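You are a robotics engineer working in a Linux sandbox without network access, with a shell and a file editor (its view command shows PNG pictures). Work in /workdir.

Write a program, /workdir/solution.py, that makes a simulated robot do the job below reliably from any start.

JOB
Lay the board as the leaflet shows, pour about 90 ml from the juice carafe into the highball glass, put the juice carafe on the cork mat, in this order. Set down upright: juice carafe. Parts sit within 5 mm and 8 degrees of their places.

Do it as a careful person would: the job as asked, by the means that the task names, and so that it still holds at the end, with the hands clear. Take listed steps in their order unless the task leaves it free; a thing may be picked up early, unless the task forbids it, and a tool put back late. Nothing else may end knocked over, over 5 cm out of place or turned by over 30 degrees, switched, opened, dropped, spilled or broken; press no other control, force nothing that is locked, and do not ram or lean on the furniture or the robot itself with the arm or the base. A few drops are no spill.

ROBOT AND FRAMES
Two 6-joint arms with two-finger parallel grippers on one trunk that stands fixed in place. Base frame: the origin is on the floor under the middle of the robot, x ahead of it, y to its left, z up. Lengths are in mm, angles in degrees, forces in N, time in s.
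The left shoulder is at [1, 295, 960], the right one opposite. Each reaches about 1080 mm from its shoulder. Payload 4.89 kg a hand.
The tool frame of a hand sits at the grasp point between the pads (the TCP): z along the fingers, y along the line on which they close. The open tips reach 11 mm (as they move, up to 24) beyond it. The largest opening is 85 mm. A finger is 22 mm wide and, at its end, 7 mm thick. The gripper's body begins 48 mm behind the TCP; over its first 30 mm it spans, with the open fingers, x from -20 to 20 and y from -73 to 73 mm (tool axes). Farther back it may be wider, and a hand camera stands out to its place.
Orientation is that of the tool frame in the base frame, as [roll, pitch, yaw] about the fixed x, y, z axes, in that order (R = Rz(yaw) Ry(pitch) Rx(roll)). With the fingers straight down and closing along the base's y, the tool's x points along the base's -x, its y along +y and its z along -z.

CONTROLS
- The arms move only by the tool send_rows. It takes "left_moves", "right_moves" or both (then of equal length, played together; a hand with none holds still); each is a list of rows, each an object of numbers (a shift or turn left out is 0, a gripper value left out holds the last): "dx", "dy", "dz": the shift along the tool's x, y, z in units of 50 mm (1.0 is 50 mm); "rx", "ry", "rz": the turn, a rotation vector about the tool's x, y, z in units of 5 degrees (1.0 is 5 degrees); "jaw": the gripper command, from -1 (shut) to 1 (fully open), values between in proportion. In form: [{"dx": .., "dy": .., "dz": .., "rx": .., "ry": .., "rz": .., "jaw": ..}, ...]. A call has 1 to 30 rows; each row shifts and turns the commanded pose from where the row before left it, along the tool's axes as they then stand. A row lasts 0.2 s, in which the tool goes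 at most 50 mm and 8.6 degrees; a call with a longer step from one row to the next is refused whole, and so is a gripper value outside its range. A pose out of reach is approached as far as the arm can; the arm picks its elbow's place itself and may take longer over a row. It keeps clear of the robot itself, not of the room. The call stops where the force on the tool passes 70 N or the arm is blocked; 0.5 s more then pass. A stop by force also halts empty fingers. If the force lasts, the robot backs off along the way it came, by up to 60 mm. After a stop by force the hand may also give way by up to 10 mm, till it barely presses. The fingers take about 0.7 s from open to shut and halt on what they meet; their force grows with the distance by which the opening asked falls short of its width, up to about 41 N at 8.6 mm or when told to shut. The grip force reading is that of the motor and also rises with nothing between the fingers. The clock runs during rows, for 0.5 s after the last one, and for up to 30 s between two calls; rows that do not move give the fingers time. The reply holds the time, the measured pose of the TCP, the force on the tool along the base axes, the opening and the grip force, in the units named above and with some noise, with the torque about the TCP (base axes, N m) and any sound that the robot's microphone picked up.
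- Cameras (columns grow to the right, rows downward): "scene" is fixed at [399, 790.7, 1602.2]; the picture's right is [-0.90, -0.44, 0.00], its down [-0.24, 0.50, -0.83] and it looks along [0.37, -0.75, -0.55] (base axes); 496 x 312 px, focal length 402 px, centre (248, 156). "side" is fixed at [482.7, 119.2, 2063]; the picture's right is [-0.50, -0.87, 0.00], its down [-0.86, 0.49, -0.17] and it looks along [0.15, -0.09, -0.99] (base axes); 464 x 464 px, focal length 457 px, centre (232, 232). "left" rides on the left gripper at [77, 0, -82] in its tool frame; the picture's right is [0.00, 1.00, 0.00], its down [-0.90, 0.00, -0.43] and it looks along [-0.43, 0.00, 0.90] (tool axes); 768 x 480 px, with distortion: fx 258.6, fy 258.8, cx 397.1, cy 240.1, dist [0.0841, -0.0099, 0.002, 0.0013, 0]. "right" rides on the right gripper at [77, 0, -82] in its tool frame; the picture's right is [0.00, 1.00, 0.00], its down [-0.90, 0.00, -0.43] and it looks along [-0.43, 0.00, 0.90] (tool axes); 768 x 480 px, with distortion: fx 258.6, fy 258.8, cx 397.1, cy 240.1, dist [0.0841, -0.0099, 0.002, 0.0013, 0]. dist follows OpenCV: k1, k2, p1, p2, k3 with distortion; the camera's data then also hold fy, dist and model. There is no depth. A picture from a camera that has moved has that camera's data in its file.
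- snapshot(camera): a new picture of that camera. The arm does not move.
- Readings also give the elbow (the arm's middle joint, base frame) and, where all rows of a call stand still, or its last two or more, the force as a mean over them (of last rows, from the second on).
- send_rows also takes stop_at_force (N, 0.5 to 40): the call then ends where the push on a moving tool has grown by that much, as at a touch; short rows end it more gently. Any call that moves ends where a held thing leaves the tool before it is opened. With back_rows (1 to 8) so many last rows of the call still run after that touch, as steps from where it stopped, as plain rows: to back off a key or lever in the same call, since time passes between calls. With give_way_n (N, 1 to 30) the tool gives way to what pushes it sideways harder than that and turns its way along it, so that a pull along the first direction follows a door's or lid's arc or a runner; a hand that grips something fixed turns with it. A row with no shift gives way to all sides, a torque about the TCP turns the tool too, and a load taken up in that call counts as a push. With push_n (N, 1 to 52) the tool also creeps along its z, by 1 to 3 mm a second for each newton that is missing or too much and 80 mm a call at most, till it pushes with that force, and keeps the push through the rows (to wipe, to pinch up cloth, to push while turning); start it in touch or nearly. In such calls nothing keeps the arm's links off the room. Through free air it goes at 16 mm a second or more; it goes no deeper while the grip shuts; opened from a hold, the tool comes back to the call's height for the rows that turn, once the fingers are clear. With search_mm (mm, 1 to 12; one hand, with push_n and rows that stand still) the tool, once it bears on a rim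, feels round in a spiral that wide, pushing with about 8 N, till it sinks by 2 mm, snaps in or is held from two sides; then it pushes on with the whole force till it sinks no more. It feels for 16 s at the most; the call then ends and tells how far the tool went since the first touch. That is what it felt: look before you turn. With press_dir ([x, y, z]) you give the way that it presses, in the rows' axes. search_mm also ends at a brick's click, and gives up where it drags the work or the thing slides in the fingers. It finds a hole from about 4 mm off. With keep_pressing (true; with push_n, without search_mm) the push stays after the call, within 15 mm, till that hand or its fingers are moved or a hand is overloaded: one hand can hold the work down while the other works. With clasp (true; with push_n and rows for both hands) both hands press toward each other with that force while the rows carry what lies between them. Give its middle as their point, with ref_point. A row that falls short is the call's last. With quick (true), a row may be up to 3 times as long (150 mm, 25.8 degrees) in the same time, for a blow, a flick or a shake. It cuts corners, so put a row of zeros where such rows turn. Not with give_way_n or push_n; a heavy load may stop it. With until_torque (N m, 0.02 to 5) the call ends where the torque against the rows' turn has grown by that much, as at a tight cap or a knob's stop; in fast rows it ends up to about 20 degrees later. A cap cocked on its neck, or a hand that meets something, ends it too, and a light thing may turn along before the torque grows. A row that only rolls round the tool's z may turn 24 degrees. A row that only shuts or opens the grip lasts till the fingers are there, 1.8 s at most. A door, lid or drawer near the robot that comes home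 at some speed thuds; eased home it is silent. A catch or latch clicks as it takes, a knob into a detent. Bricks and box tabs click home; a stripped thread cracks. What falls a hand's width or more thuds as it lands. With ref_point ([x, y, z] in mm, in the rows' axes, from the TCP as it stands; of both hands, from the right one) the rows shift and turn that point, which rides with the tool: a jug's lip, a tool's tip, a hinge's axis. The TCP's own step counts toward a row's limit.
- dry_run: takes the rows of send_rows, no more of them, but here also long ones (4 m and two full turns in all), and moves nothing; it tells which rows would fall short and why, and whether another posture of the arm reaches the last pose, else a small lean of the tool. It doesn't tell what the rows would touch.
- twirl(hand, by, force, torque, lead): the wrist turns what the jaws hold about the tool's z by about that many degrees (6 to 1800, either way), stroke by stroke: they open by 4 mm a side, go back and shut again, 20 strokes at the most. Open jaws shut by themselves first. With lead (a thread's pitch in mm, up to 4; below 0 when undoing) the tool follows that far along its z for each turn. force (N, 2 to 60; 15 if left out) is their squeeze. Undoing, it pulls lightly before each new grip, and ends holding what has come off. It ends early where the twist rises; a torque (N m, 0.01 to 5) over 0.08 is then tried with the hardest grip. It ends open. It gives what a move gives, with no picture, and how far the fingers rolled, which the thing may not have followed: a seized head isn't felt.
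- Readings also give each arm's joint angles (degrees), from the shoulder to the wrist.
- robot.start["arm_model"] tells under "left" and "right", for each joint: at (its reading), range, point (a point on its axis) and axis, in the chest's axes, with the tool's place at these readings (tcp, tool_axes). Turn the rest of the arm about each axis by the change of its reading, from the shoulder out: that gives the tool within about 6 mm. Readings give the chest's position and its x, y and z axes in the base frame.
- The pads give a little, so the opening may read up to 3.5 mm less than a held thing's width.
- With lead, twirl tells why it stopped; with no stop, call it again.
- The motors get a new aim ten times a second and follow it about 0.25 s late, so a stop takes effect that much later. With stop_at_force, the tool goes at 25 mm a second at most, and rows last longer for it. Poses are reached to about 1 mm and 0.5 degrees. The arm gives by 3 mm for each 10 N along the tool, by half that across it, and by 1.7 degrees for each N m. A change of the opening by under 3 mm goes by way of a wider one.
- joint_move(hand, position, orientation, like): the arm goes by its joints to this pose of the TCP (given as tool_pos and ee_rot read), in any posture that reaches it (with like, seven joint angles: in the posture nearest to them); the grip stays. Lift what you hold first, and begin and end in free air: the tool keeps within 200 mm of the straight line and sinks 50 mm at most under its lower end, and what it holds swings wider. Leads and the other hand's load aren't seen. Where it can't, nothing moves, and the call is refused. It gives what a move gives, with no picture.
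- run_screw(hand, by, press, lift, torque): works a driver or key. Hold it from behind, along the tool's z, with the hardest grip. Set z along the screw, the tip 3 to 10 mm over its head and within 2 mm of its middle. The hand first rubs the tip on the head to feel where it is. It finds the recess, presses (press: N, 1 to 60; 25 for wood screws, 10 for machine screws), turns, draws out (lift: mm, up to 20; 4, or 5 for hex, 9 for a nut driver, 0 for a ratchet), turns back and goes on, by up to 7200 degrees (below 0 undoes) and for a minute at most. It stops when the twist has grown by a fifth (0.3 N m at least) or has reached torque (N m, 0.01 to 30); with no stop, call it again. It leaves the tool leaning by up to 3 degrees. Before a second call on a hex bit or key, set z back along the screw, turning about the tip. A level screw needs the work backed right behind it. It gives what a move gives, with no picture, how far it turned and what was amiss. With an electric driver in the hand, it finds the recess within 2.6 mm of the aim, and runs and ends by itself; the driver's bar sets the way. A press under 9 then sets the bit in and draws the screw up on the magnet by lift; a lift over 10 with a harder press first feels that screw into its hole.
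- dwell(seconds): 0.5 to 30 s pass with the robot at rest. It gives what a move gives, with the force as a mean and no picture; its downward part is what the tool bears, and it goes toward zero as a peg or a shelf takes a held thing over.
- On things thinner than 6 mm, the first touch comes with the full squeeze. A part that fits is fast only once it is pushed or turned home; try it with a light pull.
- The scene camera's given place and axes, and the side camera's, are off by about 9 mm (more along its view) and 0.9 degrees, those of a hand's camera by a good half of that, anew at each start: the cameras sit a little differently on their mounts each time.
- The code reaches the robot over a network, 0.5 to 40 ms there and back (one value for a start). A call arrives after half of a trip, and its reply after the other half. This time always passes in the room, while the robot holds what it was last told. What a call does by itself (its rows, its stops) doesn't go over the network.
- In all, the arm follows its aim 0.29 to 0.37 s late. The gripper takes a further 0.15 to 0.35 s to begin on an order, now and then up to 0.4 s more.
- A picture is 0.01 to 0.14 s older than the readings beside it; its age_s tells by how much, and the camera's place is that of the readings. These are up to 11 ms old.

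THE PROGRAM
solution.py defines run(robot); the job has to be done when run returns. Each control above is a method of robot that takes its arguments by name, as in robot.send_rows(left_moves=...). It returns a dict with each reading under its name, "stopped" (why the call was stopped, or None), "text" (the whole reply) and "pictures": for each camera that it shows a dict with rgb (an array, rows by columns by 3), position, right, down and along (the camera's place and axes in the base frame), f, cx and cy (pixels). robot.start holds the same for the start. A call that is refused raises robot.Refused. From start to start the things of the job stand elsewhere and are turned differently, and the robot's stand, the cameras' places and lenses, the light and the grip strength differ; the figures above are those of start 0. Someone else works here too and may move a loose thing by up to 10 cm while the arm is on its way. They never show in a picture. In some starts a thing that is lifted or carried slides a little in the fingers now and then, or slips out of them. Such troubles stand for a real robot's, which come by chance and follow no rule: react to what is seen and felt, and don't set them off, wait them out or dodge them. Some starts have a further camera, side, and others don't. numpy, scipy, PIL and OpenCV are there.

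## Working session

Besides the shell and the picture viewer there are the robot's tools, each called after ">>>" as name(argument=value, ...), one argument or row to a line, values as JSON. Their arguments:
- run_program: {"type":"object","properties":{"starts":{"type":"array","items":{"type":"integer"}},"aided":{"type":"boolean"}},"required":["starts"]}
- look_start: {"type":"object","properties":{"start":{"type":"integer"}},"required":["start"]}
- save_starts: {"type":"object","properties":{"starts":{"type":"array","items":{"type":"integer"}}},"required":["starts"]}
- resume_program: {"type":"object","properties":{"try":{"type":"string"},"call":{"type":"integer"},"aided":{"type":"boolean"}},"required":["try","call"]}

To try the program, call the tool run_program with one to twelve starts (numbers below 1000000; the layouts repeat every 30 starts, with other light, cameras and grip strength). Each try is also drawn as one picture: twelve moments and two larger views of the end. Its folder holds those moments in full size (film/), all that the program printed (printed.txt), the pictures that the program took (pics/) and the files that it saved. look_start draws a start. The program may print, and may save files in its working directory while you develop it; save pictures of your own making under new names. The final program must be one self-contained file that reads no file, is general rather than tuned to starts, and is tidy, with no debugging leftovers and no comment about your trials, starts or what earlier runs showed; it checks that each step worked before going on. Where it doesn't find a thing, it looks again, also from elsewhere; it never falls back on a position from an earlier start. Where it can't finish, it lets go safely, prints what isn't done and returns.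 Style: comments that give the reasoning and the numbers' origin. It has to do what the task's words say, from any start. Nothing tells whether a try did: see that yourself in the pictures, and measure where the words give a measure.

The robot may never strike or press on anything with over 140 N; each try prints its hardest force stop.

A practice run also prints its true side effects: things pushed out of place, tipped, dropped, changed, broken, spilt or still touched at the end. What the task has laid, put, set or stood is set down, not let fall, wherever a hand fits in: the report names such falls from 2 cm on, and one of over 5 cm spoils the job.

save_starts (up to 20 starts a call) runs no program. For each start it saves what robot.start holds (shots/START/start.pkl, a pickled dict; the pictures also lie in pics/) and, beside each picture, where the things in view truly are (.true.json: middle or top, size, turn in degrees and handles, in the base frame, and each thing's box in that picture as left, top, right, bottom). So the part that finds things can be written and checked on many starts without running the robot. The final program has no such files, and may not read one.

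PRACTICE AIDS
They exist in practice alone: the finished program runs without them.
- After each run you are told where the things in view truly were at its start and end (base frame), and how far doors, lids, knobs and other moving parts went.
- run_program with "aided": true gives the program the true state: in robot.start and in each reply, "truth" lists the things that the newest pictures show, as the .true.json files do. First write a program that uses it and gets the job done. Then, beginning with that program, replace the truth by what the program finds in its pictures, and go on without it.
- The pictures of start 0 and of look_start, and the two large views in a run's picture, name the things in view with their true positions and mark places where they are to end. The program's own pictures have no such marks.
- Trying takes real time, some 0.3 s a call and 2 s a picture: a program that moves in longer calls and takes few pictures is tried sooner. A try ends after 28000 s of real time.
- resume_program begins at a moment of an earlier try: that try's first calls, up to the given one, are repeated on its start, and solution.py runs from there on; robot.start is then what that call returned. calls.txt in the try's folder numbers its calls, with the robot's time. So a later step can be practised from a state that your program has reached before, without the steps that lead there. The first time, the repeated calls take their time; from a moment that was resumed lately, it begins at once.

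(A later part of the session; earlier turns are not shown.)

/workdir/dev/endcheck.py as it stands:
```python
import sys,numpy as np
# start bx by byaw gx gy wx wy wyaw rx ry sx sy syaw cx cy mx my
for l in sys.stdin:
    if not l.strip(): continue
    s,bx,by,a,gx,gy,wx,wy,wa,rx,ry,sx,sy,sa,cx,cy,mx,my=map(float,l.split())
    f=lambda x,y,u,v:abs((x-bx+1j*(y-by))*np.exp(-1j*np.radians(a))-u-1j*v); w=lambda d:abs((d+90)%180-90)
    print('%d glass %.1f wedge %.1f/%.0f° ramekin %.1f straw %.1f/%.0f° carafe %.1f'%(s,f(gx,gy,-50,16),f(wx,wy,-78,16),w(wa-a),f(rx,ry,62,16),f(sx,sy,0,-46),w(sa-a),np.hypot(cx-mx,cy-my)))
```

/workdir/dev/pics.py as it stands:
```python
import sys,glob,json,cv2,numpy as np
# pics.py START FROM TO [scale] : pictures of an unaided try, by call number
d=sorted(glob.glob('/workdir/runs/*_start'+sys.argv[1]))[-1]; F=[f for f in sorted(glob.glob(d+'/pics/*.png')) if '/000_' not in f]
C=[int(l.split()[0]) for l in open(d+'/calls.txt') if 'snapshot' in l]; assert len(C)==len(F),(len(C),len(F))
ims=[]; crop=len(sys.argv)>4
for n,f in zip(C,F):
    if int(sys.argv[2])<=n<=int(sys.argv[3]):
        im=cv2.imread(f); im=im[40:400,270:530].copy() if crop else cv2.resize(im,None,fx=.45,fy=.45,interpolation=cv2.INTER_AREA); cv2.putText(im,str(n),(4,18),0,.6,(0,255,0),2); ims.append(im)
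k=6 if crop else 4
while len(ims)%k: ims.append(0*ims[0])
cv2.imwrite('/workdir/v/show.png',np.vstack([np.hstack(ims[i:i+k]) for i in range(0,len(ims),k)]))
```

View /workdir/v/show.png

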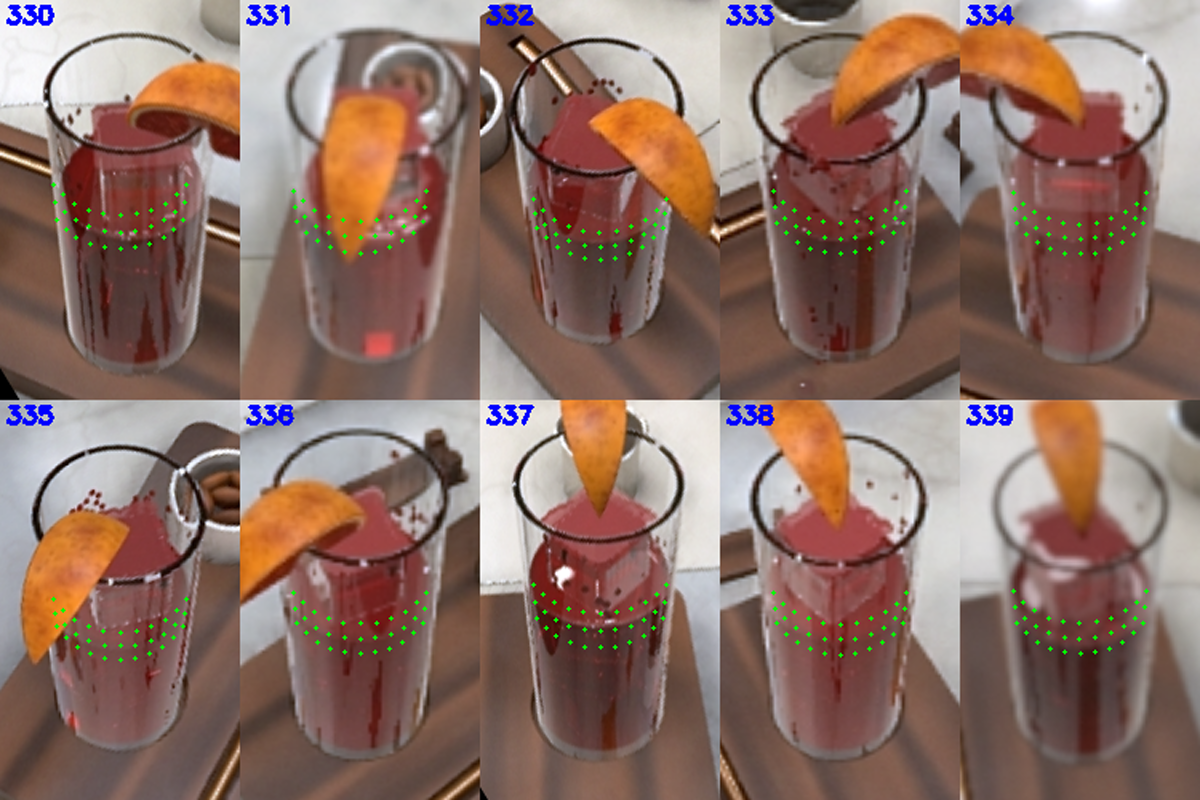

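>>> run_program(
  starts=[340,341,342,343,344,345,346,347,348,349],
)

```text
start 340: the program ran to its end; ended at 570 s after 282 calls; force stops 0; side effects: none; picture: runs/027_start340/film.png
truly, at the start (base frame, mm): serving board middle [734.0, -45.0, 956.0], turned -70.0 degrees; highball glass middle [539.0, -308.0, 1017.0], turned -30.0 degrees; large ice cube middle [763.0, 135.0, 959.0], turned 116.0 degrees; large ice cube middle [682.0, 152.0, 959.0], turned -122.0 degrees; large ice cube middle [667.0, 218.0, 959.0], turned -38.0 degrees; large ice cube middle [722.0, 405.0, 963.0], turned -165.0 degrees; notched orange wedge middle [846.0, 190.0, 983.0], turned -111.0 degrees; almond ramekin middle [536.0, -186.0, 962.0], turned -118.0 degrees; copper straw middle [882.0, -84.0, 965.0], turned -87.0 degrees; juice carafe middle [842.0, -276.0, 1018.0], turned 132.0 degrees; cork mat top [720.0, -260.0, 950.0], turned -90.0 degrees; rocks glass middle [510.0, 110.0, 1002.0], turned -79.0 degrees
truly, at the end (base frame, mm): serving board middle [734.0, -45.0, 956.0], turned -70.0 degrees; highball glass middle [732.0, 6.0, 1032.0], turned -40.0 degrees; large ice cube middle [729.0, 10.0, 1042.0], turned 100.0 degrees; large ice cube middle [731.0, 12.0, 986.0], turned -130.0 degrees; large ice cube middle [732.0, -1.0, 1014.0], turned -69.0 degrees; large ice cube middle [731.0, 7.0, 1070.0], turned -160.0 degrees; notched orange wedge middle [722.0, 32.0, 1103.0], turned 112.0 degrees; almond ramekin middle [770.0, -97.0, 977.0], turned -114.0 degrees; copper straw middle [691.0, -61.0, 964.0], turned -70.0 degrees; juice carafe middle [720.0, -259.0, 1023.0], turned 154.0 degrees; cork mat top [720.0, -260.0,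 950.0], turned -90.0 degrees
Poured 93 ml.
All steps are done.

start 341: the program ran to its end; ended at 650 s after 319 calls; force stops 0; side effects: none; picture: runs/027_start341/film.png
truly, at the start (base frame, mm): serving board middle [752.0, 2.0, 956.0], turned -96.0 degrees; highball glass middle [565.0, -230.0, 1017.0], turned -84.0 degrees; large ice cube middle [743.0, 224.0, 959.0], turned -26.0 degrees; large ice cube middle [496.0, 275.0, 959.0], turned 95.0 degrees; large ice cube middle [656.0, 281.0, 959.0], turned 112.0 degrees; large ice cube middle [522.0, -10.0, 959.0], turned 126.0 degrees; notched orange wedge middle [881.0, 208.0, 960.0], turned -47.0 degrees; almond ramekin middle [452.0, -79.0, 962.0], turned -13.0 degrees; copper straw middle [896.0, -2.0, 965.0], turned -76.0 degrees; juice carafe middle [598.0, -23.0, 1018.0], turned -95.0 degrees; cork mat top [720.0, -260.0, 950.0], turned -90.0 degrees; rocks glass middle [510.0, 110.0, 1002.0], turned -79.0 degrees
truly, at the end (base frame, mm): serving board middle [752.0, 2.0, 956.0], turned -96.0 degrees; highball glass middle [775.0, 51.0, 1032.0], turned -31.0 degrees; large ice cube middle [779.0, 52.0, 1070.0], turned -51.0 degrees; large ice cube middle [779.0, 48.0, 1014.0], turned 55.0 degrees; large ice cube middle [772.0, 56.0, 1042.0], turned 129.0 degrees; large ice cube middle [775.0, 53.0, 986.0], turned 99.0 degrees; notched orange wedge middle [779.0, 79.0, 1103.0], turned -97.0 degrees; almond ramekin middle [763.0, -60.0, 977.0], turned -36.0 degrees; copper straw middle [706.0, 8.0, 964.0], turned -95.0 degrees; juice carafe middle [720.0, -260.0, 1023.0], turned -110.0 degrees; cork mat top [720.0, -260.0, 950.0], turned -90.0 degrees
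The wedge does not show well in the fingers.
The wedge does not show well in the fingers.
Once more: the fingers shut to 0 mm, which is not the ramekin.
Poured 91 ml.
All steps are done.

start 342: the program ran to its end; ended at 705 s after 319 calls; force stops 0; side effects: none; picture: runs/027_start342/film.png
truly, at the start (base frame, mm): serving board middle [704.0, -60.0, 956.0], turned 174.0 degrees; highball glass middle [561.0, -276.0, 1017.0], turned 143.0 degrees; large ice cube middle [596.0, 268.0, 959.0], turned 150.0 degrees; large ice cube middle [847.0, 238.0, 963.0], turned -101.0 degrees; large ice cube middle [938.0, 215.0, 959.0], turned 104.0 degrees; large ice cube middle [521.0, 103.0, 959.0], turned 92.0 degrees; notched orange wedge middle [818.0, 58.0, 983.0], turned -86.0 degrees; almond ramekin middle [487.0, -169.0, 962.0], turned 138.0 degrees; copper straw middle [879.0, -83.0, 965.0], turned -104.0 degrees; juice carafe middle [731.0, -222.0, 1018.0], turned -9.0 degrees; cork mat top [720.0, -360.0, 950.0], turned -90.0 degrees; rocks glass middle [510.0, 10.0, 1002.0], turned -79.0 degrees
truly, at the end (base frame, mm): serving board middle [704.0, -60.0, 956.0], turned 174.0 degrees; highball glass middle [753.0, -82.0, 1032.0], turned 103.0 degrees; large ice cube middle [754.0, -79.0, 1014.0], turned 99.0 degrees; large ice cube middle [747.0, -80.0, 1070.0], turned -139.0 degrees; large ice cube middle [756.0, -87.0, 1042.0], turned 47.0 degrees; large ice cube middle [757.0, -76.0, 986.0], turned 145.0 degrees; notched orange wedge middle [780.0, -85.0, 1103.0], turned 174.0 degrees; almond ramekin middle [641.0, -70.0, 977.0], turned 117.0 degrees; copper straw middle [708.0, -15.0, 964.0], turned 174.0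 degrees; juice carafe middle [719.0, -359.0, 1023.0], turned -44.0 degrees; cork mat top [720.0, -360.0, 950.0], turned -90.0 degrees
Poured 89 ml.
All steps are done.

start 343: the program ran to its end; ended at 624 s after 324 calls; force stops 0; side effects: none; picture: runs/027_start343/film.png
truly, at the start (base frame, mm): serving board middle [723.0, 106.0, 956.0], turned -177.0 degrees; highball glass middle [607.0, -81.0, 1017.0], turned -56.0 degrees; large ice cube middle [673.0, 273.0, 959.0], turned 29.0 degrees; large ice cube middle [914.0, 476.0, 963.0], turned -25.0 degrees; large ice cube middle [611.0, 215.0, 959.0], turned 62.0 degrees; large ice cube middle [654.0, 488.0, 959.0], turned 0.0 degrees; notched orange wedge middle [815.0, 224.0, 960.0], turned 49.0 degrees; almond ramekin middle [469.0, -111.0, 962.0], turned -3.0 degrees; copper straw middle [903.0, 182.0, 965.0], turned -82.0 degrees; juice carafe middle [887.0, -117.0, 1018.0], turned -119.0 degrees; cork mat top [720.0, -160.0, 950.0], turned -90.0 degrees; rocks glass middle [510.0, 210.0, 1002.0], turned -79.0 degrees
truly, at the end (base frame, mm): serving board middle [723.0, 106.0, 956.0], turned -177.0 degrees; highball glass middle [774.0, 94.0, 1032.0], turned -98.0 degrees; large ice cube middle [777.0, 94.0, 1014.0], turned 33.0 degrees; large ice cube middle [774.0, 94.0, 1070.0], turned -57.0 degrees; large ice cube middle [777.0, 91.0, 986.0], turned 94.0 degrees; large ice cube middle [775.0, 93.0, 1042.0], turned 18.0 degrees; notched orange wedge middle [801.0, 95.0, 1103.0], turned -176.0 degrees; almond ramekin middle [662.0, 85.0, 977.0], turned -47.0 degrees; copper straw middle [720.0, 152.0, 964.0], turned 3.0 degrees; juice carafe middle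 [719.0, -160.0, 1023.0], turned 102.0 degrees; cork mat top [720.0, -160.0, 950.0], turned -90.0 degrees; rocks glass middle [510.0, 210.0, 1002.0], turned -79.0 degrees
Poured 90 ml.
All steps are done.

start 344: the program ran to its end; ended at 692 s after 328 calls; force stops 0; side effects: none; picture: runs/027_start344/film.png
truly, at the start (base frame, mm): serving board middle [765.0, -103.0, 956.0], turned -82.0 degrees; highball glass middle [489.0, -199.0, 1017.0], turned -129.0 degrees; large ice cube middle [826.0, 135.0, 959.0], turned -76.0 degrees; large ice cube middle [660.0, 190.0, 959.0], turned -82.0 degrees; large ice cube middle [620.0, 284.0, 959.0], turned -90.0 degrees; large ice cube middle [640.0, 96.0, 959.0], turned -38.0 degrees; notched orange wedge middle [758.0, 76.0, 983.0], turned -100.0 degrees; almond ramekin middle [592.0, -436.0, 962.0], turned 178.0 degrees; copper straw middle [880.0, -6.0, 965.0], turned -92.0 degrees; juice carafe middle [933.0, -376.0, 1018.0], turned -107.0 degrees; cork mat top [720.0, -360.0, 950.0], turned -90.0 degrees; rocks glass middle [510.0, 10.0, 1002.0], turned -79.0 degrees
truly, at the end (base frame, mm): serving board middle [765.0, -103.0, 956.0], turned -82.0 degrees; highball glass middle [774.0, -50.0, 1032.0], turned -138.0 degrees; large ice cube middle [774.0, -49.0, 1070.0], turned -112.0 degrees; large ice cube middle [775.0, -51.0, 1042.0], turned -38.0 degrees; large ice cube middle [770.0, -49.0, 1014.0], turned -158.0 degrees; large ice cube middle [772.0, -51.0, 986.0], turned -38.0 degrees; notched orange wedge middle [770.0, -22.0, 1103.0], turned -82.0 degrees; almond ramekin middle [789.0, -162.0, 977.0], turned 125.0 degrees; copper straw middle [719.0, -109.0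, 964.0], turned -82.0 degrees; juice carafe middle [720.0, -360.0, 1023.0], turned -152.0 degrees; cork mat top [720.0, -360.0, 950.0], turned -90.0 degrees
Once more: the straw did not show where it had been.
Poured 96 ml.
All steps are done.

start 345: the program ran to its end; ended at 693 s after 358 calls; force stops 0; side effects: none; picture: runs/027_start345/film.png
truly, at the start (base frame, mm): serving board middle [723.0, -119.0, 956.0], turned -55.0 degrees; highball glass middle [544.0, -356.0, 1017.0], turned 164.0 degrees; large ice cube middle [590.0, 245.0, 959.0], turned 113.0 degrees; large ice cube middle [652.0, 112.0, 959.0], turned 157.0 degrees; large ice cube middle [720.0, 104.0, 959.0], turned -152.0 degrees; large ice cube middle [614.0, 177.0, 959.0], turned -109.0 degrees; notched orange wedge middle [795.0, 61.0, 983.0], turned -85.0 degrees; almond ramekin middle [526.0, -138.0, 962.0], turned -139.0 degrees; copper straw middle [890.0, -38.0, 965.0], turned -103.0 degrees; juice carafe middle [946.0, -322.0, 1018.0], turned -175.0 degrees; cork mat top [720.0, -360.0, 950.0], turned -90.0 degrees; rocks glass middle [510.0, 10.0, 1002.0], turned -79.0 degrees
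truly, at the end (base frame, mm): serving board middle [723.0, -119.0, 956.0], turned -55.0 degrees; highball glass middle [708.0, -69.0, 1032.0], turned 109.0 degrees; large ice cube middle [710.0, -74.0, 986.0], turned 64.0 degrees; large ice cube middle [708.0, -66.0, 1042.0], turned 139.0 degrees; large ice cube middle [707.0, -68.0, 1070.0], turned -145.0 degrees; large ice cube middle [704.0, -68.0, 1014.0], turned -144.0 degrees; notched orange wedge middle [693.0, -46.0, 1103.0], turned 127.0 degrees; almond ramekin middle [771.0, -161.0, 977.0], turned -179.0 degrees; copper straw middle [687.0, -146.0, 964.0], turned -55.0 degrees; juice carafe middle [719.0, -357.0, 1023.0], turned -134.0 degrees; cork mat top [720.0, -360.0, 950.0], turned -90.0 degrees
Once more: the glass did not show where it had been.
Poured 67 ml.
Poured 90 ml.
Once more: the carafe did not show where it had been.
All steps are done.

start 346: the program ran to its end; ended at 608 s after 298 calls; force stops 0; side effects: none; picture: runs/027_start346/film.png
truly, at the start (base frame, mm): serving board middle [610.0, 519.0, 956.0], turned -49.0 degrees; highball glass middle [514.0, 271.0, 1017.0], turned 141.0 degrees; large ice cube middle [436.0, 353.0, 959.0], turned -107.0 degrees; large ice cube middle [581.0, 778.0, 959.0], turned -87.0 degrees; large ice cube middle [400.0, 584.0, 959.0], turned 78.0 degrees; large ice cube middle [240.0, 678.0, 959.0], turned -3.0 degrees; notched orange wedge middle [516.0, 724.0, 983.0], turned -23.0 degrees; almond ramekin middle [659.0, 222.0, 962.0], turned -86.0 degrees; copper straw middle [718.0, 624.0, 965.0], turned -53.0 degrees; juice carafe middle [521.0, 396.0, 1018.0], turned 175.0 degrees; cork mat top [764.0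, 325.0, 950.0], turned -45.0 degrees; rocks glass middle [354.0, 438.0, 1002.0], turned -34.0 degrees
truly, at the end (base frame, mm): serving board middle [610.0, 519.0, 956.0], turned -49.0 degrees; highball glass middle [588.0, 568.0, 1032.0], turned 138.0 degrees; large ice cube middle [589.0, 570.0, 986.0], turned -150.0 degrees; large ice cube middle [591.0, 568.0, 1070.0], turned -45.0 degrees; large ice cube middle [588.0, 566.0, 1014.0], turned 45.0 degrees; large ice cube middle [590.0, 567.0, 1042.0], turned -60.0 degrees; notched orange wedge middle [571.0, 589.0, 1103.0], turned -49.0 degrees; almond ramekin middle [664.0, 483.0, 977.0], turned -89.0 degrees; copper straw middle [576.0, 488.0, 964.0], turned -48.0 degrees; juice carafe middle [763.0, 324.0, 1023.0], turned 102.0 degrees; cork mat top [764.0, 325.0, 950.0], turned -45.0 degrees; rocks glass middle [354.0, 438.0, 1002.0], turned -34.0 degrees; garnish cup middle [493.0, 734.0, 965.0], turned -23.0 degrees
Once more: the glass did not show where it had been.
Poured 89 ml.
All steps are done.

start 347: the program ran to its end; ended at 540 s after 277 calls; force stops 0; side effects: none; picture: runs/027_start347/film.png
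truly, at the start (base frame, mm): serving board middle [770.0, -5.0, 956.0], turned -97.0 degrees; highball glass middle [523.0, -218.0, 1017.0], turned 3.0 degrees; large ice cube middle [767.0, 184.0, 959.0], turned 168.0 degrees; large ice cube middle [515.0, 3.0, 959.0], turned -141.0 degrees; large ice cube middle [644.0, 146.0, 959.0], turned -56.0 degrees; large ice cube middle [550.0, 198.0, 959.0], turned 9.0 degrees; notched orange wedge middle [872.0, 213.0, 983.0], turned -89.0 degrees; almond ramekin middle [638.0, 13.0, 962.0], turned 89.0 degrees; copper straw middle [899.0, -7.0, 965.0], turned -92.0 degrees; juice carafe middle [603.0, -129.0, 1018.0], turned 81.0 degrees; cork mat top [720.0, -260.0, 950.0], turned -90.0 degrees; rocks glass middle [510.0, 110.0, 1002.0], turned -79.0 degrees
truly, at the end (base frame, mm): serving board middle [770.0, -5.0, 956.0], turned -97.0 degrees; highball glass middle [793.0, 41.0, 1032.0], turned 56.0 degrees; large ice cube middle [794.0, 41.0, 1070.0], turned 143.0 degrees; large ice cube middle [794.0, 45.0, 986.0], turned -173.0 degrees; large ice cube middle [793.0, 41.0, 1042.0], turned -38.0 degrees; large ice cube middle [794.0, 42.0, 1014.0], turned 52.0 degrees; notched orange wedge middle [796.0, 68.0, 1103.0], turned -101.0 degrees; almond ramekin middle [778.0, -69.0, 977.0], turned 66.0 degrees; copper straw middle [724.0, 0.0, 964.0], turned -97.0 degrees; juice carafe middle [719.0, -259.0, 1023.0], turned 93.0 degrees; cork mat top [720.0, -260.0, 950.0], turned -90.0 degrees
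Poured 94 ml.
All steps are done.

start 348: the program ran to its end; ended at 674 s after 349 calls; force stops 0; side effects: none; picture: runs/027_start348/film.png
truly, at the start (base frame, mm): serving board middle [719.0, -12.0, 956.0], turned -89.0 degrees; highball glass middle [694.0, -390.0, 1017.0], turned 140.0 degrees; large ice cube middle [635.0, 181.0, 959.0], turned 134.0 degrees; large ice cube middle [909.0, 293.0, 959.0], turned 177.0 degrees; large ice cube middle [675.0, 376.0, 963.0], turned 163.0 degrees; large ice cube middle [767.0, 367.0, 963.0], turned 64.0 degrees; notched orange wedge middle [838.0, 184.0, 983.0], turned -101.0 degrees; almond ramekin middle [545.0, -281.0, 962.0], turned -51.0 degrees; copper straw middle [859.0, 5.0, 965.0], turned -77.0 degrees; juice carafe middle [547.0, -185.0, 1018.0], turned 41.0 degrees; cork mat top [720.0, -260.0, 950.0], turned -90.0 degrees; rocks glass middle [510.0, 110.0, 1002.0], turned -79.0 degrees
truly, at the end (base frame, mm): serving board middle [719.0, -12.0, 956.0], turned -89.0 degrees; highball glass middle [736.0, 38.0, 1032.0], turned 169.0 degrees; large ice cube middle [735.0, 32.0, 986.0], turned 121.0 degrees; large ice cube middle [735.0, 39.0, 1070.0], turned 136.0 degrees; large ice cube middle [740.0, 33.0, 1014.0], turned -162.0 degrees; large ice cube middle [736.0, 42.0, 1042.0], turned 15.0 degrees; notched orange wedge middle [736.0, 65.0, 1103.0], turned 91.0 degrees; almond ramekin middle [736.0, -75.0, 977.0], turned -67.0 degrees; copper straw middle [674.0, -15.0, 964.0], turned -89.0 degrees; juice carafe middle [719.0, -261.0, 1023.0], turned 56.0 degrees; cork mat top [720.0, -260.0, 950.0], turned -90.0 degrees
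Once more: the straw did not show where it had been.
Poured 37 ml.
Poured 89 ml.
All steps are done.

start 349: the program ran to its end; ended at 622 s after 314 calls; force stops 0; side effects: none; picture: runs/027_start349/film.png
truly, at the start (base frame, mm): serving board middle [732.0, 58.0, 956.0], turned -93.0 degrees; highball glass middle [615.0, -257.0, 1017.0], turned -79.0 degrees; large ice cube middle [721.0, 262.0, 959.0], turned -94.0 degrees; large ice cube middle [861.0, 310.0, 963.0], turned 179.0 degrees; large ice cube middle [704.0, 385.0, 959.0], turned 107.0 degrees; large ice cube middle [650.0, 233.0, 959.0], turned 47.0 degrees; notched orange wedge middle [893.0, 172.0, 951.0], turned 48.0 degrees; almond ramekin middle [530.0, -111.0, 962.0], turned -63.0 degrees; copper straw middle [880.0, 35.0, 965.0], turned -92.0 degrees; juice carafe middle [822.0, -121.0, 1018.0], turned -151.0 degrees; cork mat top [720.0, -260.0, 950.0], turned -90.0 degrees; rocks glass middle [510.0, 110.0, 1002.0], turned -79.0 degrees
truly, at the end (base frame, mm): serving board middle [732.0, 58.0, 956.0], turned -93.0 degrees; highball glass middle [753.0, 109.0, 1032.0], turned -28.0 degrees; large ice cube middle [749.0, 105.0, 1014.0], turned -75.0 degrees; large ice cube middle [754.0, 108.0, 1070.0], turned -180.0 degrees; large ice cube middle [753.0, 109.0, 1042.0], turned 105.0 degrees; large ice cube middle [756.0, 110.0, 986.0], turned 49.0 degrees; notched orange wedge middle [756.0, 136.0, 1103.0], turned 83.0 degrees; almond ramekin middle [744.0, -4.0, 977.0], turned -96.0 degrees; copper straw middle [687.0, 60.0, 964.0], turned 87.0 degrees; juice carafe middle [719.0, -258.0, 1023.0], turned -102.0 degrees; cork mat top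 [720.0, -260.0, 950.0], turned -90.0 degrees
Once more: the glass did not show where it had been.
Poured 94 ml.
Once more: the carafe did not show where it had been.
All steps are done.
```

```bash
cd /workdir; cat > /tmp/r27 <<'E'
340 734 -45 -70 732 6 722 32 112 770 -97 691 -61 -70 720 -259 720 -260
341 752 2 -96 775 51 779 79 -97 763 -60 706 8 -95 720 -260 720 -260
342 704 -60 174 753 -82 780 -85 174 641 -70 708 -15 174 719 -359 720 -360
343 723 106 -177 774 94 801 95 -176 662 85 720 152 3 719 -160 720 -160
344 765 -103 -82 774 -50 770 -22 -82 789 -162 719 -109 -82 720 -360 720 -360
345 723 -119 -55 708 -69 693 -46 127 771 -161 687 -146 -55 719 -357 720 -360
346 610 519 -49 588 568 571 589 -49 664 483 576 488 -48 763 324 764 325
347 770 -5 -97 793 41 796 68 -101 778 -69 724 0 -97 719 -259 720 -260
348 719 -12 -89 736 38 736 65 91 736 -75 674 -15 -89 719 -261 720 -260
349 732 58 -93 753 109 756 136 83 744 -4 687 60 87 719 -258 720 -260
E
python3 dev/endcheck.py < /tmp/r27; cut -d' ' -f1,5,6 /tmp/r27 | python3 dev/endpics.py
```

```text
340 glass 1.5 wedge 1.8/2° ramekin 0.8 straw 0.3/0° carafe 1.0
341 glass 2.1 wedge 3.1/1° ramekin 2.1 straw 1.2/1° carafe 0.0
342 glass 1.3 wedge 0.9/0° ramekin 0.7 straw 1.1/0° carafe 1.4
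343 glass 1.4 wedge 1.2/1° ramekin 1.8 straw 0.6/0° carafe 1.0
344 glass 1.3 wedge 1.5/0° ramekin 0.5 straw 0.6/0° carafe 0.0
345 glass 0.6 wedge 1.6/2° ramekin 0.8 straw 1.8/0° carafe 3.2
346 glass 1.5 wedge 0.6/0° ramekin 1.3 straw 1.1/1° carafe 1.4
347 glass 2.0 wedge 2.5/4° ramekin 0.6 straw 0.7/0° carafe 1.4
348 glass 1.9 wedge 2.7/0° ramekin 1.3 straw 2.4/0° carafe 1.4
349 glass 3.1 wedge 4.1/4° ramekin 1.1 straw 1.0/0° carafe 2.2
```

View /workdir/v/show.png

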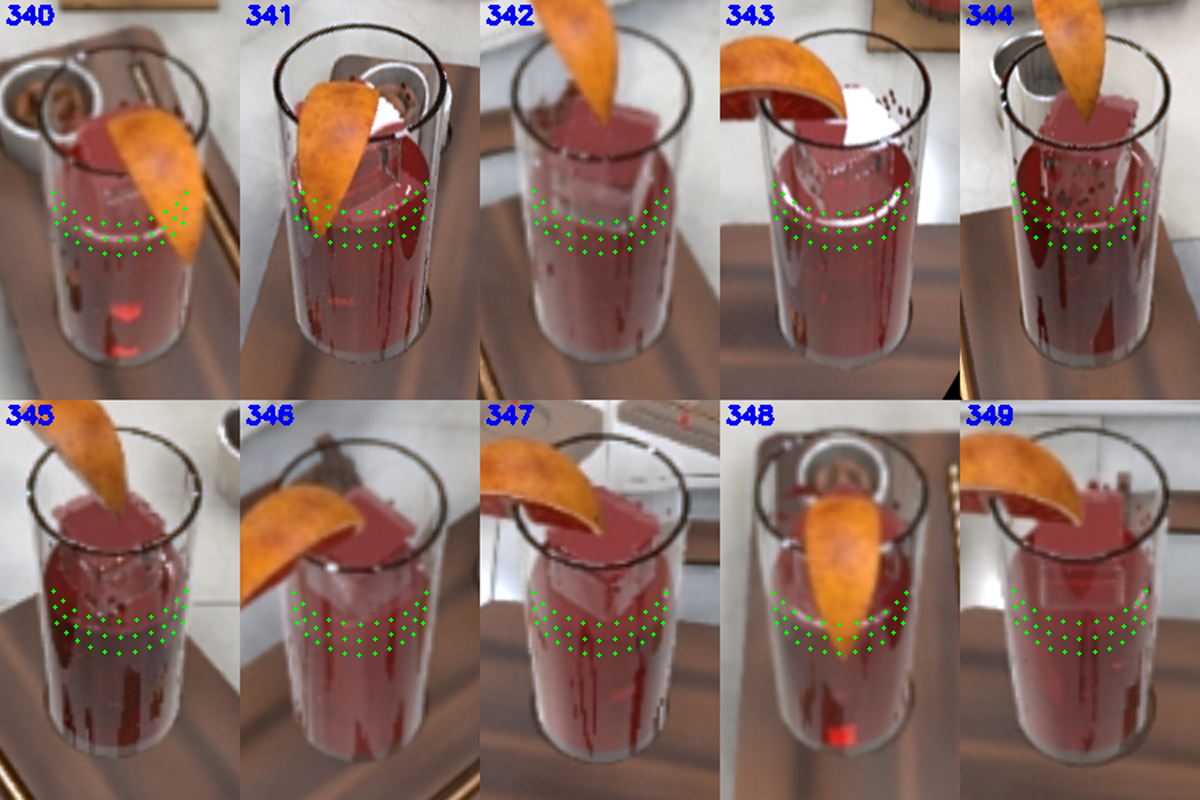

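>>> run_program(
  starts=[350,351,352,353,354,355,356,357,358,359],
)

```text
start 350: the program ran to its end; ended at 592 s after 299 calls; force stops 0; side effects: none; picture: runs/028_start350/film.png
truly, at the start (base frame, mm): serving board middle [722.0, 35.0, 956.0], turned 15.0 degrees; highball glass middle [487.0, -307.0, 1017.0], turned -52.0 degrees; large ice cube middle [590.0, 218.0, 959.0], turned 4.0 degrees; large ice cube middle [666.0, 185.0, 959.0], turned -63.0 degrees; large ice cube middle [745.0, 177.0, 959.0], turned 145.0 degrees; large ice cube middle [910.0, 304.0, 959.0], turned -117.0 degrees; notched orange wedge middle [827.0, 190.0, 983.0], turned -97.0 degrees; almond ramekin middle [630.0, -122.0, 962.0], turned 150.0 degrees; copper straw middle [889.0, -9.0, 965.0], turned -94.0 degrees; juice carafe middle [533.0, -160.0, 1018.0], turned 114.0 degrees; cork mat top [720.0, -260.0, 950.0], turned -90.0 degrees; rocks glass middle [510.0, 110.0, 1002.0], turned -79.0 degrees
truly, at the end (base frame, mm): serving board middle [722.0, 35.0, 956.0], turned 15.0 degrees; highball glass middle [671.0, 38.0, 1032.0], turned -67.0 degrees; large ice cube middle [674.0, 36.0, 986.0], turned -30.0 degrees; large ice cube middle [667.0, 37.0, 1014.0], turned -91.0 degrees; large ice cube middle [670.0, 35.0, 1042.0], turned 120.0 degrees; large ice cube middle [670.0, 37.0, 1070.0], turned -165.0 degrees; notched orange wedge middle [644.0, 30.0, 1103.0], turned -165.0 degrees; almond ramekin middle [777.0, 67.0, 977.0], turned 136.0 degrees; copper straw middle [733.0, -9.0, 964.0], turned -165.0 degrees; juice carafe middle [720.0, -261.0, 1023.0], turned -152.0 degrees; cork mat top [720.0, -260.0, 950.0], turned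 -90.0 degrees
Once more: the right arm stopped on its way: stopped in row 10 (right hand): the held thing left the tool; the commanded pose is now the measured one.
Poured 91 ml.
All steps are done.

start 351: the program ran to its end; ended at 1597 s after 876 calls; force stops 0; side effects: none; picture: runs/028_start351/film.png
truly, at the start (base frame, mm): serving board middle [718.0, -23.0, 956.0], turned -85.0 degrees; highball glass middle [582.0, -361.0, 1017.0], turned 130.0 degrees; large ice cube middle [822.0, 306.0, 963.0], turned 37.0 degrees; large ice cube middle [922.0, 179.0, 959.0], turned 0.0 degrees; large ice cube middle [1033.0, 250.0, 959.0], turned -27.0 degrees; large ice cube middle [648.0, 166.0, 959.0], turned 152.0 degrees; notched orange wedge middle [845.0, 92.0, 983.0], turned 127.0 degrees; almond ramekin middle [549.0, -221.0, 962.0], turned 53.0 degrees; copper straw middle [833.0, -108.0, 965.0], turned -83.0 degrees; juice carafe middle [697.0, -254.0, 1018.0], turned 21.0 degrees; cork mat top [720.0, -360.0, 950.0], turned -90.0 degrees; rocks glass middle [510.0, 10.0, 1002.0], turned -79.0 degrees
truly, at the end (base frame, mm): serving board middle [718.0, -23.0, 956.0], turned -85.0 degrees; highball glass middle [729.0, 29.0, 1032.0], turned 120.0 degrees; large ice cube middle [730.0, 32.0, 1014.0], turned -9.0 degrees; large ice cube middle [723.0, 31.0, 1042.0], turned -42.0 degrees; large ice cube middle [727.0, 31.0, 1070.0], turned -85.0 degrees; large ice cube middle [735.0, 26.0, 986.0], turned 155.0 degrees; notched orange wedge middle [727.0, 57.0, 1103.0], turned 95.0 degrees; almond ramekin middle [741.0, -83.0, 977.0], turned 19.0 degrees; copper straw middle [672.0, -27.0, 964.0], turned -85.0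 degrees; juice carafe middle [840.0, -259.0, 1018.0], turned 176.0 degrees; cork mat top [720.0, -360.0, 950.0], turned -90.0 degrees
s.
The carafe does not show well in the fingers.
The carafe does not show well in the fingers.
The carafe does not show well in the fingers.
The carafe does not show well in the fingers.
The carafe does not show well in the fingers.
The carafe does not show well in the fingers.
Poured 5 ml.
The carafe does not show well in the fingers.
The carafe does not show well in the fingers.
The carafe does not show well in the fingers.
The carafe does not show well in the fingers.
The carafe does not show well in the fingers.
The carafe does not show well in the fingers.
The carafe does not show well in the fingers.
The carafe does not show well in the fingers.
Poured 5 ml.
The carafe does not show well in the fingers.
The carafe does not show well in the fingers.
The carafe does not show well in the fingers.
The carafe does not show well in the fingers.
The carafe does not show well in the fingers.
The carafe does not show well in the fingers.
The carafe does not show well in the fingers.
The carafe does not show well in the fingers.
Poured 18 ml.
The carafe does not show well in the fingers.
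The carafe does not show well in the fingers.
The carafe does not show well in the fingers.
The carafe does not show well in the fingers.
The carafe does not show well in the fingers.
The carafe does not show well in the fingers.
The carafe does not show well in the fingers.
The carafe does not show well in the fingers.
Poured 29 ml.
The carafe does not show well in the fingers.
The carafe does not show well in the fingers.
Once more: the pour was stopped: it fell short.
Poured 46 ml.
The carafe does not show well in the fingers.
The carafe does not show well in the fingers.
The carafe does not show well in the fingers.
Poured 27 ml.
The carafe does not show well in the fingers.
The carafe does not show well in the fingers.
The carafe does not show well in the fingers.
The carafe does not show well in the fingers.
The carafe does not show well in the fingers.
The carafe does not show well in the fingers.
The carafe does not show well in the fingers.
The carafe does not show well in the fingers.
Poured 28 ml.
The carafe does not show well in the fingers.
The carafe does not show well in the fingers.
The carafe does not show well in the fingers.
The carafe does not show well in the fingers.
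The carafe does not show well in the fingers.
The carafe does not show well in the fingers.
Poured 48 ml.
Poured 78 ml.
Not done: 90 ml of juice into the glass; the carafe onto the cork mat.

start 352: the program ran to its end; ended at 572 s after 305 calls; force stops 0; side effects: none; picture: runs/028_start352/film.png
truly, at the start (base frame, mm): serving board middle [751.0, -262.0, 956.0], turned -77.0 degrees; highball glass middle [537.0, -401.0, 1017.0], turned 66.0 degrees; large ice cube middle [678.0, -76.0, 959.0], turned -5.0 degrees; large ice cube middle [725.0, 22.0, 959.0], turned 33.0 degrees; large ice cube middle [620.0, -60.0, 959.0], turned -88.0 degrees; large ice cube middle [880.0, 9.0, 959.0], turned -84.0 degrees; notched orange wedge middle [805.0, -84.0, 983.0], turned -92.0 degrees; almond ramekin middle [897.0, -480.0, 962.0], turned 156.0 degrees; copper straw middle [874.0, -141.0, 965.0], turned -88.0 degrees; juice carafe middle [555.0, -298.0, 1018.0], turned -16.0 degrees; cork mat top [720.0, -460.0, 950.0], turned -90.0 degrees; rocks glass middle [510.0, -90.0, 1002.0], turned -79.0 degrees
truly, at the end (base frame, mm): serving board middle [751.0, -262.0, 956.0], turned -77.0 degrees; highball glass middle [756.0, -211.0, 1032.0], turned 79.0 degrees; large ice cube middle [758.0, -209.0, 1014.0], turned 1.0 degrees; large ice cube middle [755.0, -209.0, 1042.0], turned 0.0 degrees; large ice cube middle [752.0, -213.0, 986.0], turned -135.0 degrees; large ice cube middle [756.0, -209.0, 1070.0], turned -120.0 degrees; notched orange wedge middle [750.0, -184.0, 1103.0], turned 101.0 degrees; almond ramekin middle [780.0, -319.0, 977.0], turned 140.0 degrees; copper straw middle [707.0, -272.0, 964.0], turned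 -76.0 degrees; juice carafe middle [720.0, -461.0, 1023.0], turned -150.0 degrees; cork mat top [720.0, -460.0, 950.0], turned -90.0 degrees
Once more: the glass did not show where it had been.
Once more: the glass did not show where it had been.
Poured 92 ml.
All steps are done.

start 353: the program ran to its end; ended at 657 s after 319 calls; force stops 0; side effects: none; picture: runs/028_start353/film.png
truly, at the start (base frame, mm): serving board middle [730.0, 4.0, 956.0], turned 66.0 degrees; highball glass middle [511.0, -278.0, 1017.0], turned -169.0 degrees; large ice cube middle [908.0, 360.0, 959.0], turned 32.0 degrees; large ice cube middle [666.0, 196.0, 959.0], turned -159.0 degrees; large ice cube middle [884.0, 231.0, 959.0], turned 140.0 degrees; large ice cube middle [594.0, 223.0, 959.0], turned 34.0 degrees; notched orange wedge middle [719.0, 219.0, 951.0], turned 78.0 degrees; almond ramekin middle [511.0, -189.0, 962.0], turned 161.0 degrees; copper straw middle [905.0, -59.0, 965.0], turned -88.0 degrees; juice carafe middle [892.0, -264.0, 1018.0], turned 90.0 degrees; cork mat top [720.0, -260.0, 950.0], turned -90.0 degrees; rocks glass middle [510.0, 110.0, 1002.0], turned -79.0 degrees
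truly, at the end (base frame, mm): serving board middle [730.0, 4.0, 956.0], turned 66.0 degrees; highball glass middle [694.0, -36.0, 1032.0], turned -133.0 degrees; large ice cube middle [695.0, -35.0, 1070.0], turned 0.0 degrees; large ice cube middle [696.0, -36.0, 1014.0], turned -179.0 degrees; large ice cube middle [693.0, -35.0, 1042.0], turned 90.0 degrees; large ice cube middle [692.0, -37.0, 986.0], turned -13.0 degrees; notched orange wedge middle [684.0, -61.0, 1103.0], turned 67.0 degrees; almond ramekin middle [741.0, 66.0, 977.0], turned 107.0 degrees; copper straw middle [773.0, -14.0, 964.0], turned 66.0 degrees; juice carafe middle [720.0, -260.0, 1023.0], turned 18.0 degrees; cork mat top [720.0, -260.0, 950.0], turned -90.0 degrees
Once more: the glass did not show where it had been.
Once more: the glass did not show where it had been.
Poured 87 ml.
All steps are done.

start 354: the program ran to its end; ended at 807 s after 383 calls; force stops 0; side effects: none; picture: runs/028_start354/film.png
truly, at the start (base frame, mm): serving board middle [703.0, 94.0, 956.0], turned -96.0 degrees; highball glass middle [472.0, -249.0, 1017.0], turned 6.0 degrees; large ice cube middle [773.0, 347.0, 963.0], turned -154.0 degrees; large ice cube middle [529.0, 291.0, 959.0], turned 92.0 degrees; large ice cube middle [713.0, 372.0, 959.0], turned -163.0 degrees; large ice cube middle [819.0, 245.0, 959.0], turned -69.0 degrees; notched orange wedge middle [851.0, 161.0, 951.0], turned -52.0 degrees; almond ramekin middle [636.0, -136.0, 962.0], turned -66.0 degrees; copper straw middle [839.0, -94.0, 965.0], turned -81.0 degrees; juice carafe middle [583.0, -285.0, 1018.0], turned -176.0 degrees; cork mat top [720.0, -260.0, 950.0], turned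 -90.0 degrees; rocks glass middle [510.0, 110.0, 1002.0], turned -79.0 degrees
truly, at the end (base frame, mm): serving board middle [703.0, 94.0, 956.0], turned -96.0 degrees; highball glass middle [724.0, 144.0, 1032.0], turned -15.0 degrees; large ice cube middle [727.0, 149.0, 1070.0], turned -107.0 degrees; large ice cube middle [727.0, 142.0, 986.0], turned 89.0 degrees; large ice cube middle [719.0, 147.0, 1014.0], turned 165.0 degrees; large ice cube middle [727.0, 145.0, 1042.0], turned -90.0 degrees; notched orange wedge middle [727.0, 171.0, 1103.0], turned -96.0 degrees; almond ramekin middle [712.0, 30.0, 977.0], turned -88.0 degrees; copper straw middle [658.0, 97.0, 964.0], turned -96.0 degrees; juice carafe middle [720.0, -260.0, 1023.0], turned 149.0 degrees; cork mat top [720.0, -260.0, 950.0], turned -90.0 degrees
Once more: the glass did not show where it had been.
Once more: the cube did not show where it had been.
Once more: the glass did not show where it had been.
Once more: the wedge did not show where it had been.
Once more: the straw did not show where it had been.
Poured 94 ml.
All steps are done.

start 355: the program ran to its end; ended at 1040 s after 578 calls; force stops 0; side effects: none; picture: runs/028_start355/film.png
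truly, at the start (base frame, mm): serving board middle [752.0, -79.0, 956.0], turned -86.0 degrees; highball glass middle [520.0, -283.0, 1017.0], turned 123.0 degrees; large ice cube middle [697.0, 217.0, 963.0], turned -79.0 degrees; large ice cube middle [734.0, 87.0, 959.0], turned -49.0 degrees; large ice cube middle [631.0, -1.0, 959.0], turned 28.0 degrees; large ice cube middle [881.0, 228.0, 959.0], turned 77.0 degrees; notched orange wedge middle [881.0, 141.0, 983.0], turned -120.0 degrees; almond ramekin middle [610.0, -264.0, 962.0], turned -9.0 degrees; copper straw middle [886.0, -187.0, 965.0], turned -106.0 degrees; juice carafe middle [777.0, -261.0, 1018.0], turned -85.0 degrees; cork mat top [720.0, -360.0, 950.0], turned -90.0 degrees; rocks glass middle [510.0, 10.0, 1002.0], turned -79.0 degrees
truly, at the end (base frame, mm): serving board middle [752.0, -79.0, 956.0], turned -86.0 degrees; highball glass middle [763.0, -28.0, 1032.0], turned 142.0 degrees; large ice cube middle [760.0, -27.0, 1014.0], turned -116.0 degrees; large ice cube middle [762.0, -27.0, 1042.0], turned -56.0 degrees; large ice cube middle [759.0, -29.0, 986.0], turned -11.0 degrees; large ice cube middle [765.0, -28.0, 1070.0], turned 35.0 degrees; notched orange wedge middle [761.0, 0.0, 1103.0], turned 95.0 degrees; almond ramekin middle [773.0, -142.0, 977.0], turned 10.0 degrees; copper straw middle [705.0, -79.0, 964.0], turned -86.0 degrees; juice carafe middle [600.0, -183.0, 1018.0], turned -154.0 degrees; cork mat top [720.0, -360.0, 950.0], turned -90.0 degrees
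Once more: the cube did not show where it had been.
Once more: the right arm stopped on its way: stopped in row 13 (right hand): the held thing left the tool; the commanded pose is now the measured one.
Once more: the right arm stopped on its way: stopped in row 9 (right hand): the held thing left the tool; the commanded pose is now the measured one.
Once more: the straw did not show where it had been.
Poured 77 ml.
Once more: the carafe did not show where it had been.
Once more: the fingers met something on their way round the straw.
Once more: the fingers met something on their way round the straw.
Once more: the fingers met something on their way round the straw.
Once more: the fingers met something on their way round the straw.
Once more: the fingers met something on their way round the straw.
Once more: the fingers met something on their way round the straw.
Once more: the fingers met something on their way round the straw.
Once more: the fingers met something on their way round the straw.
Once more: the fingers met something on their way round the straw.
Once more: the fingers met something on their way round the straw.
Once more: the straw did not show where it had been.
Once more: the fingers met something on their way round the straw.
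Not done: the straw into the groove; 90 ml of juice into the glass; the carafe onto the cork mat.

start 356: the program ran to its end; ended at 706 s after 366 calls; force stops 0; side effects: none; picture: runs/028_start356/film.png
truly, at the start (base frame, mm): serving board middle [773.0, 126.0, 956.0], turned -91.0 degrees; highball glass middle [597.0, -180.0, 1017.0], turned 115.0 degrees; large ice cube middle [749.0, 294.0, 959.0], turned 90.0 degrees; large ice cube middle [687.0, 303.0, 959.0], turned -157.0 degrees; large ice cube middle [595.0, 214.0, 959.0], turned -180.0 degrees; large ice cube middle [917.0, 381.0, 959.0], turned 110.0 degrees; notched orange wedge middle [844.0, 264.0, 960.0], turned 150.0 degrees; almond ramekin middle [481.0, 45.0, 962.0], turned 0.0 degrees; copper straw middle [907.0, 86.0, 965.0], turned -89.0 degrees; juice carafe middle [566.0, 106.0, 1018.0], turned 92.0 degrees; cork mat top [720.0, -160.0, 950.0], turned -90.0 degrees; rocks glass middle [510.0, 210.0, 1002.0], turned -79.0 degrees
truly, at the end (base frame, mm): serving board middle [773.0, 126.0, 956.0], turned -91.0 degrees; highball glass middle [791.0, 175.0, 1032.0], turned 160.0 degrees; large ice cube middle [788.0, 176.0, 1042.0], turned 101.0 degrees; large ice cube middle [787.0, 171.0, 1014.0], turned -151.0 degrees; large ice cube middle [793.0, 175.0, 986.0], turned -93.0 degrees; large ice cube middle [792.0, 175.0, 1070.0], turned 119.0 degrees; notched orange wedge middle [791.0, 202.0, 1103.0], turned 89.0 degrees; almond ramekin middle [787.0, 63.0, 977.0], turned -31.0 degrees; copper straw middle [727.0, 126.0, 964.0], turned 89.0 degrees; juice carafe middle [721.0, -160.0, 1023.0], turned 116.0 degrees; cork mat top [720.0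, -160.0, 950.0], turned -90.0 degrees; rocks glass middle [510.0, 210.0, 1002.0], turned -79.0 degrees
Poured 62 ml.
Poured 91 ml.
Once more: the carafe did not show where it had been.
All steps are done.

start 357: the program ran to its end; ended at 1049 s after 369 calls; force stops 0; side effects: none; picture: runs/028_start357/film.png
truly, at the start (base frame, mm): serving board middle [715.0, -200.0, 956.0], turned 93.0 degrees; highball glass middle [467.0, -370.0, 1017.0], turned 79.0 degrees; large ice cube middle [786.0, 247.0, 963.0], turned -163.0 degrees; large ice cube middle [657.0, 0.0, 959.0], turned 61.0 degrees; large ice cube middle [792.0, -22.0, 959.0], turned 75.0 degrees; large ice cube middle [906.0, 219.0, 959.0], turned 160.0 degrees; notched orange wedge middle [862.0, 49.0, 951.0], turned 61.0 degrees; almond ramekin middle [579.0, -322.0, 962.0], turned -96.0 degrees; copper straw middle [860.0, -232.0, 965.0], turned -117.0 degrees; juice carafe middle [747.0, -512.0, 1018.0], turned 17.0 degrees; cork mat top [720.0, -410.0, 950.0], turned -90.0 degrees; rocks glass middle [510.0, -40.0, 1002.0], turned -79.0 degrees
truly, at the end (base frame, mm): serving board middle [715.0, -200.0, 956.0], turned 93.0 degrees; highball glass middle [702.0, -252.0, 1032.0], turned 82.0 degrees; large ice cube middle [700.0, -251.0, 1042.0], turned -132.0 degrees; large ice cube middle [699.0, -253.0, 986.0], turned 33.0 degrees; large ice cube middle [707.0, -251.0, 1014.0], turned 33.0 degrees; large ice cube middle [702.0, -251.0, 1070.0], turned 138.0 degrees; notched orange wedge middle [805.0, 1.0, 960.0], turned -166.0 degrees; almond ramekin middle [579.0, -322.0, 962.0], turned -96.0 degrees; copper straw middle [860.0, -232.0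, 965.0], turned -117.0 degrees; juice carafe middle [747.0, -512.0, 1018.0], turned 17.0 degrees; cork mat top [720.0, -410.0, 950.0], turned -90.0 degrees
Once more: the left arm stopped on its way: stopped in row 8 (left hand): the held thing left the tool; the commanded pose is now the measured one.
Once more: no grip took the wedge from where it lay.
Once more: no grip took the wedge from where it lay.
Once more: no grip took the wedge from where it lay.
Once more: no grip took the wedge from where it lay.
Once more: no grip took the wedge from where it lay.
Once more: no grip took the wedge from where it lay.
Once more: no grip took the wedge from where it lay.
Once more: no grip took the wedge from where it lay.
Once more: no grip took the wedge from where it lay.
Once more: no grip took the wedge from where it lay.
Once more: no grip took the wedge from where it lay.
Once more: no grip took the wedge from where it lay.
Once more: no grip took the wedge from where it lay.
Not done: the orange wedge onto the rim; the ramekin into its recess; the straw into the groove; 90 ml of juice into the glass; the carafe onto the cork mat.

start 358: the program ran to its end; ended at 580 s after 294 calls; force stops 0; side effects: none; picture: runs/028_start358/film.png
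truly, at the start (base frame, mm): serving board middle [674.0, -45.0, 956.0], turned 89.0 degrees; highball glass middle [532.0, -295.0, 1017.0], turned 98.0 degrees; large ice cube middle [637.0, 219.0, 959.0], turned 144.0 degrees; large ice cube middle [902.0, 190.0, 959.0], turned -53.0 degrees; large ice cube middle [569.0, 254.0, 959.0], turned -70.0 degrees; large ice cube middle [707.0, 229.0, 959.0], turned -31.0 degrees; notched orange wedge middle [801.0, 57.0, 983.0], turned -72.0 degrees; almond ramekin middle [856.0, -288.0, 962.0], turned -13.0 degrees; copper straw middle [911.0, -21.0, 965.0], turned -90.0 degrees; juice carafe middle [821.0, -143.0, 1018.0], turned 99.0 degrees; cork mat top [720.0, -260.0, 950.0], turned -90.0 degrees; rocks glass middle [510.0, 110.0, 1002.0], turned -79.0 degrees
truly, at the end (base frame, mm): serving board middle [674.0, -45.0, 956.0], turned 89.0 degrees; highball glass middle [656.0, -94.0, 1032.0], turned 97.0 degrees; large ice cube middle [657.0, -93.0, 1014.0], turned 89.0 degrees; large ice cube middle [658.0, -91.0, 1070.0], turned -91.0 degrees; large ice cube middle [653.0, -99.0, 986.0], turned -60.0 degrees; large ice cube middle [660.0, -99.0, 1042.0], turned -91.0 degrees; notched orange wedge middle [655.0, -122.0, 1103.0], turned -92.0 degrees; almond ramekin middle [658.0, 17.0, 977.0], turned 10.0 degrees; copper straw middle [720.0, -43.0, 964.0], turned -90.0 degrees; juice carafe middle [719.0, -260.0, 1023.0], turned 43.0 degrees; cork mat top [720.0, -260.0, 950.0], turned -90.0 degrees
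Once more: the ramekin did not show where it had been.
Poured 90 ml.
All steps are done.

start 359: the program ran to its end; ended at 536 s after 278 calls; force stops 0; side effects: none; picture: runs/028_start359/film.png
truly, at the start (base frame, mm): serving board middle [724.0, -27.0, 956.0], turned 109.0 degrees; highball glass middle [600.0, -242.0, 1017.0], turned -71.0 degrees; large ice cube middle [835.0, 347.0, 959.0], turned -40.0 degrees; large ice cube middle [710.0, 212.0, 959.0], turned -116.0 degrees; large ice cube middle [611.0, 147.0, 959.0], turned 29.0 degrees; large ice cube middle [777.0, 373.0, 959.0], turned 4.0 degrees; notched orange wedge middle [791.0, 163.0, 983.0], turned -115.0 degrees; almond ramekin middle [567.0, -54.0, 962.0], turned 48.0 degrees; copper straw middle [884.0, 17.0, 965.0], turned -101.0 degrees; juice carafe middle [855.0, -294.0, 1018.0], turned 171.0 degrees; cork mat top [720.0, -260.0, 950.0], turned -90.0 degrees; rocks glass middle [510.0, 110.0, 1002.0], turned -79.0 degrees
truly, at the end (base frame, mm): serving board middle [724.0, -27.0, 956.0], turned 109.0 degrees; highball glass middle [725.0, -79.0, 1032.0], turned -97.0 degrees; large ice cube middle [725.0, -78.0, 1070.0], turned -71.0 degrees; large ice cube middle [725.0, -78.0, 1014.0], turned -161.0 degrees; large ice cube middle [727.0, -79.0, 986.0], turned 109.0 degrees; large ice cube middle [726.0, -78.0, 1042.0], turned -71.0 degrees; notched orange wedge middle [734.0, -105.0, 1103.0], turned -72.0 degrees; almond ramekin middle [689.0, 25.0, 977.0], turned 38.0 degrees; copper straw middle [767.0, -13.0, 964.0], turned -71.0 degrees; juice carafe middle [719.0, -259.0, 1023.0], turned 16.0 degrees; cork mat top [720.0, -260.0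, 950.0], turned -90.0 degrees
Poured 92 ml.
All steps are done.
```

```bash
cd /workdir; uniq -c runs/028_start351/printed.txt | head -40; grep -c . runs/028_start351/calls.txt; python3 dev/pics.py 351 225 330 crop
```

```text
      1 Poured 32 ml.
      1 Poured 33 ml.
      3 The carafe does not show well in the fingers.
      1 Poured 4 ml.
      8 The carafe does not show well in the fingers.
      1 Poured 5 ml.
      8 The carafe does not show well in the fingers.
      1 Poured 5 ml.
      8 The carafe does not show well in the fingers.
      1 Poured 18 ml.
      8 The carafe does not show well in the fingers.
      1 Poured 29 ml.
      2 The carafe does not show well in the fingers.
      1 Once more: the pour was stopped: it fell short.
      1 Poured 46 ml.
      3 The carafe does not show well in the fingers.
      1 Poured 27 ml.
      8 The carafe does not show well in the fingers.
      1 Poured 28 ml.
      6 The carafe does not show well in the fingers.
      1 Poured 48 ml.
      1 Poured 78 ml.
      1 Not done: 90 ml of juice into the glass; the carafe onto the cork mat.
876
```

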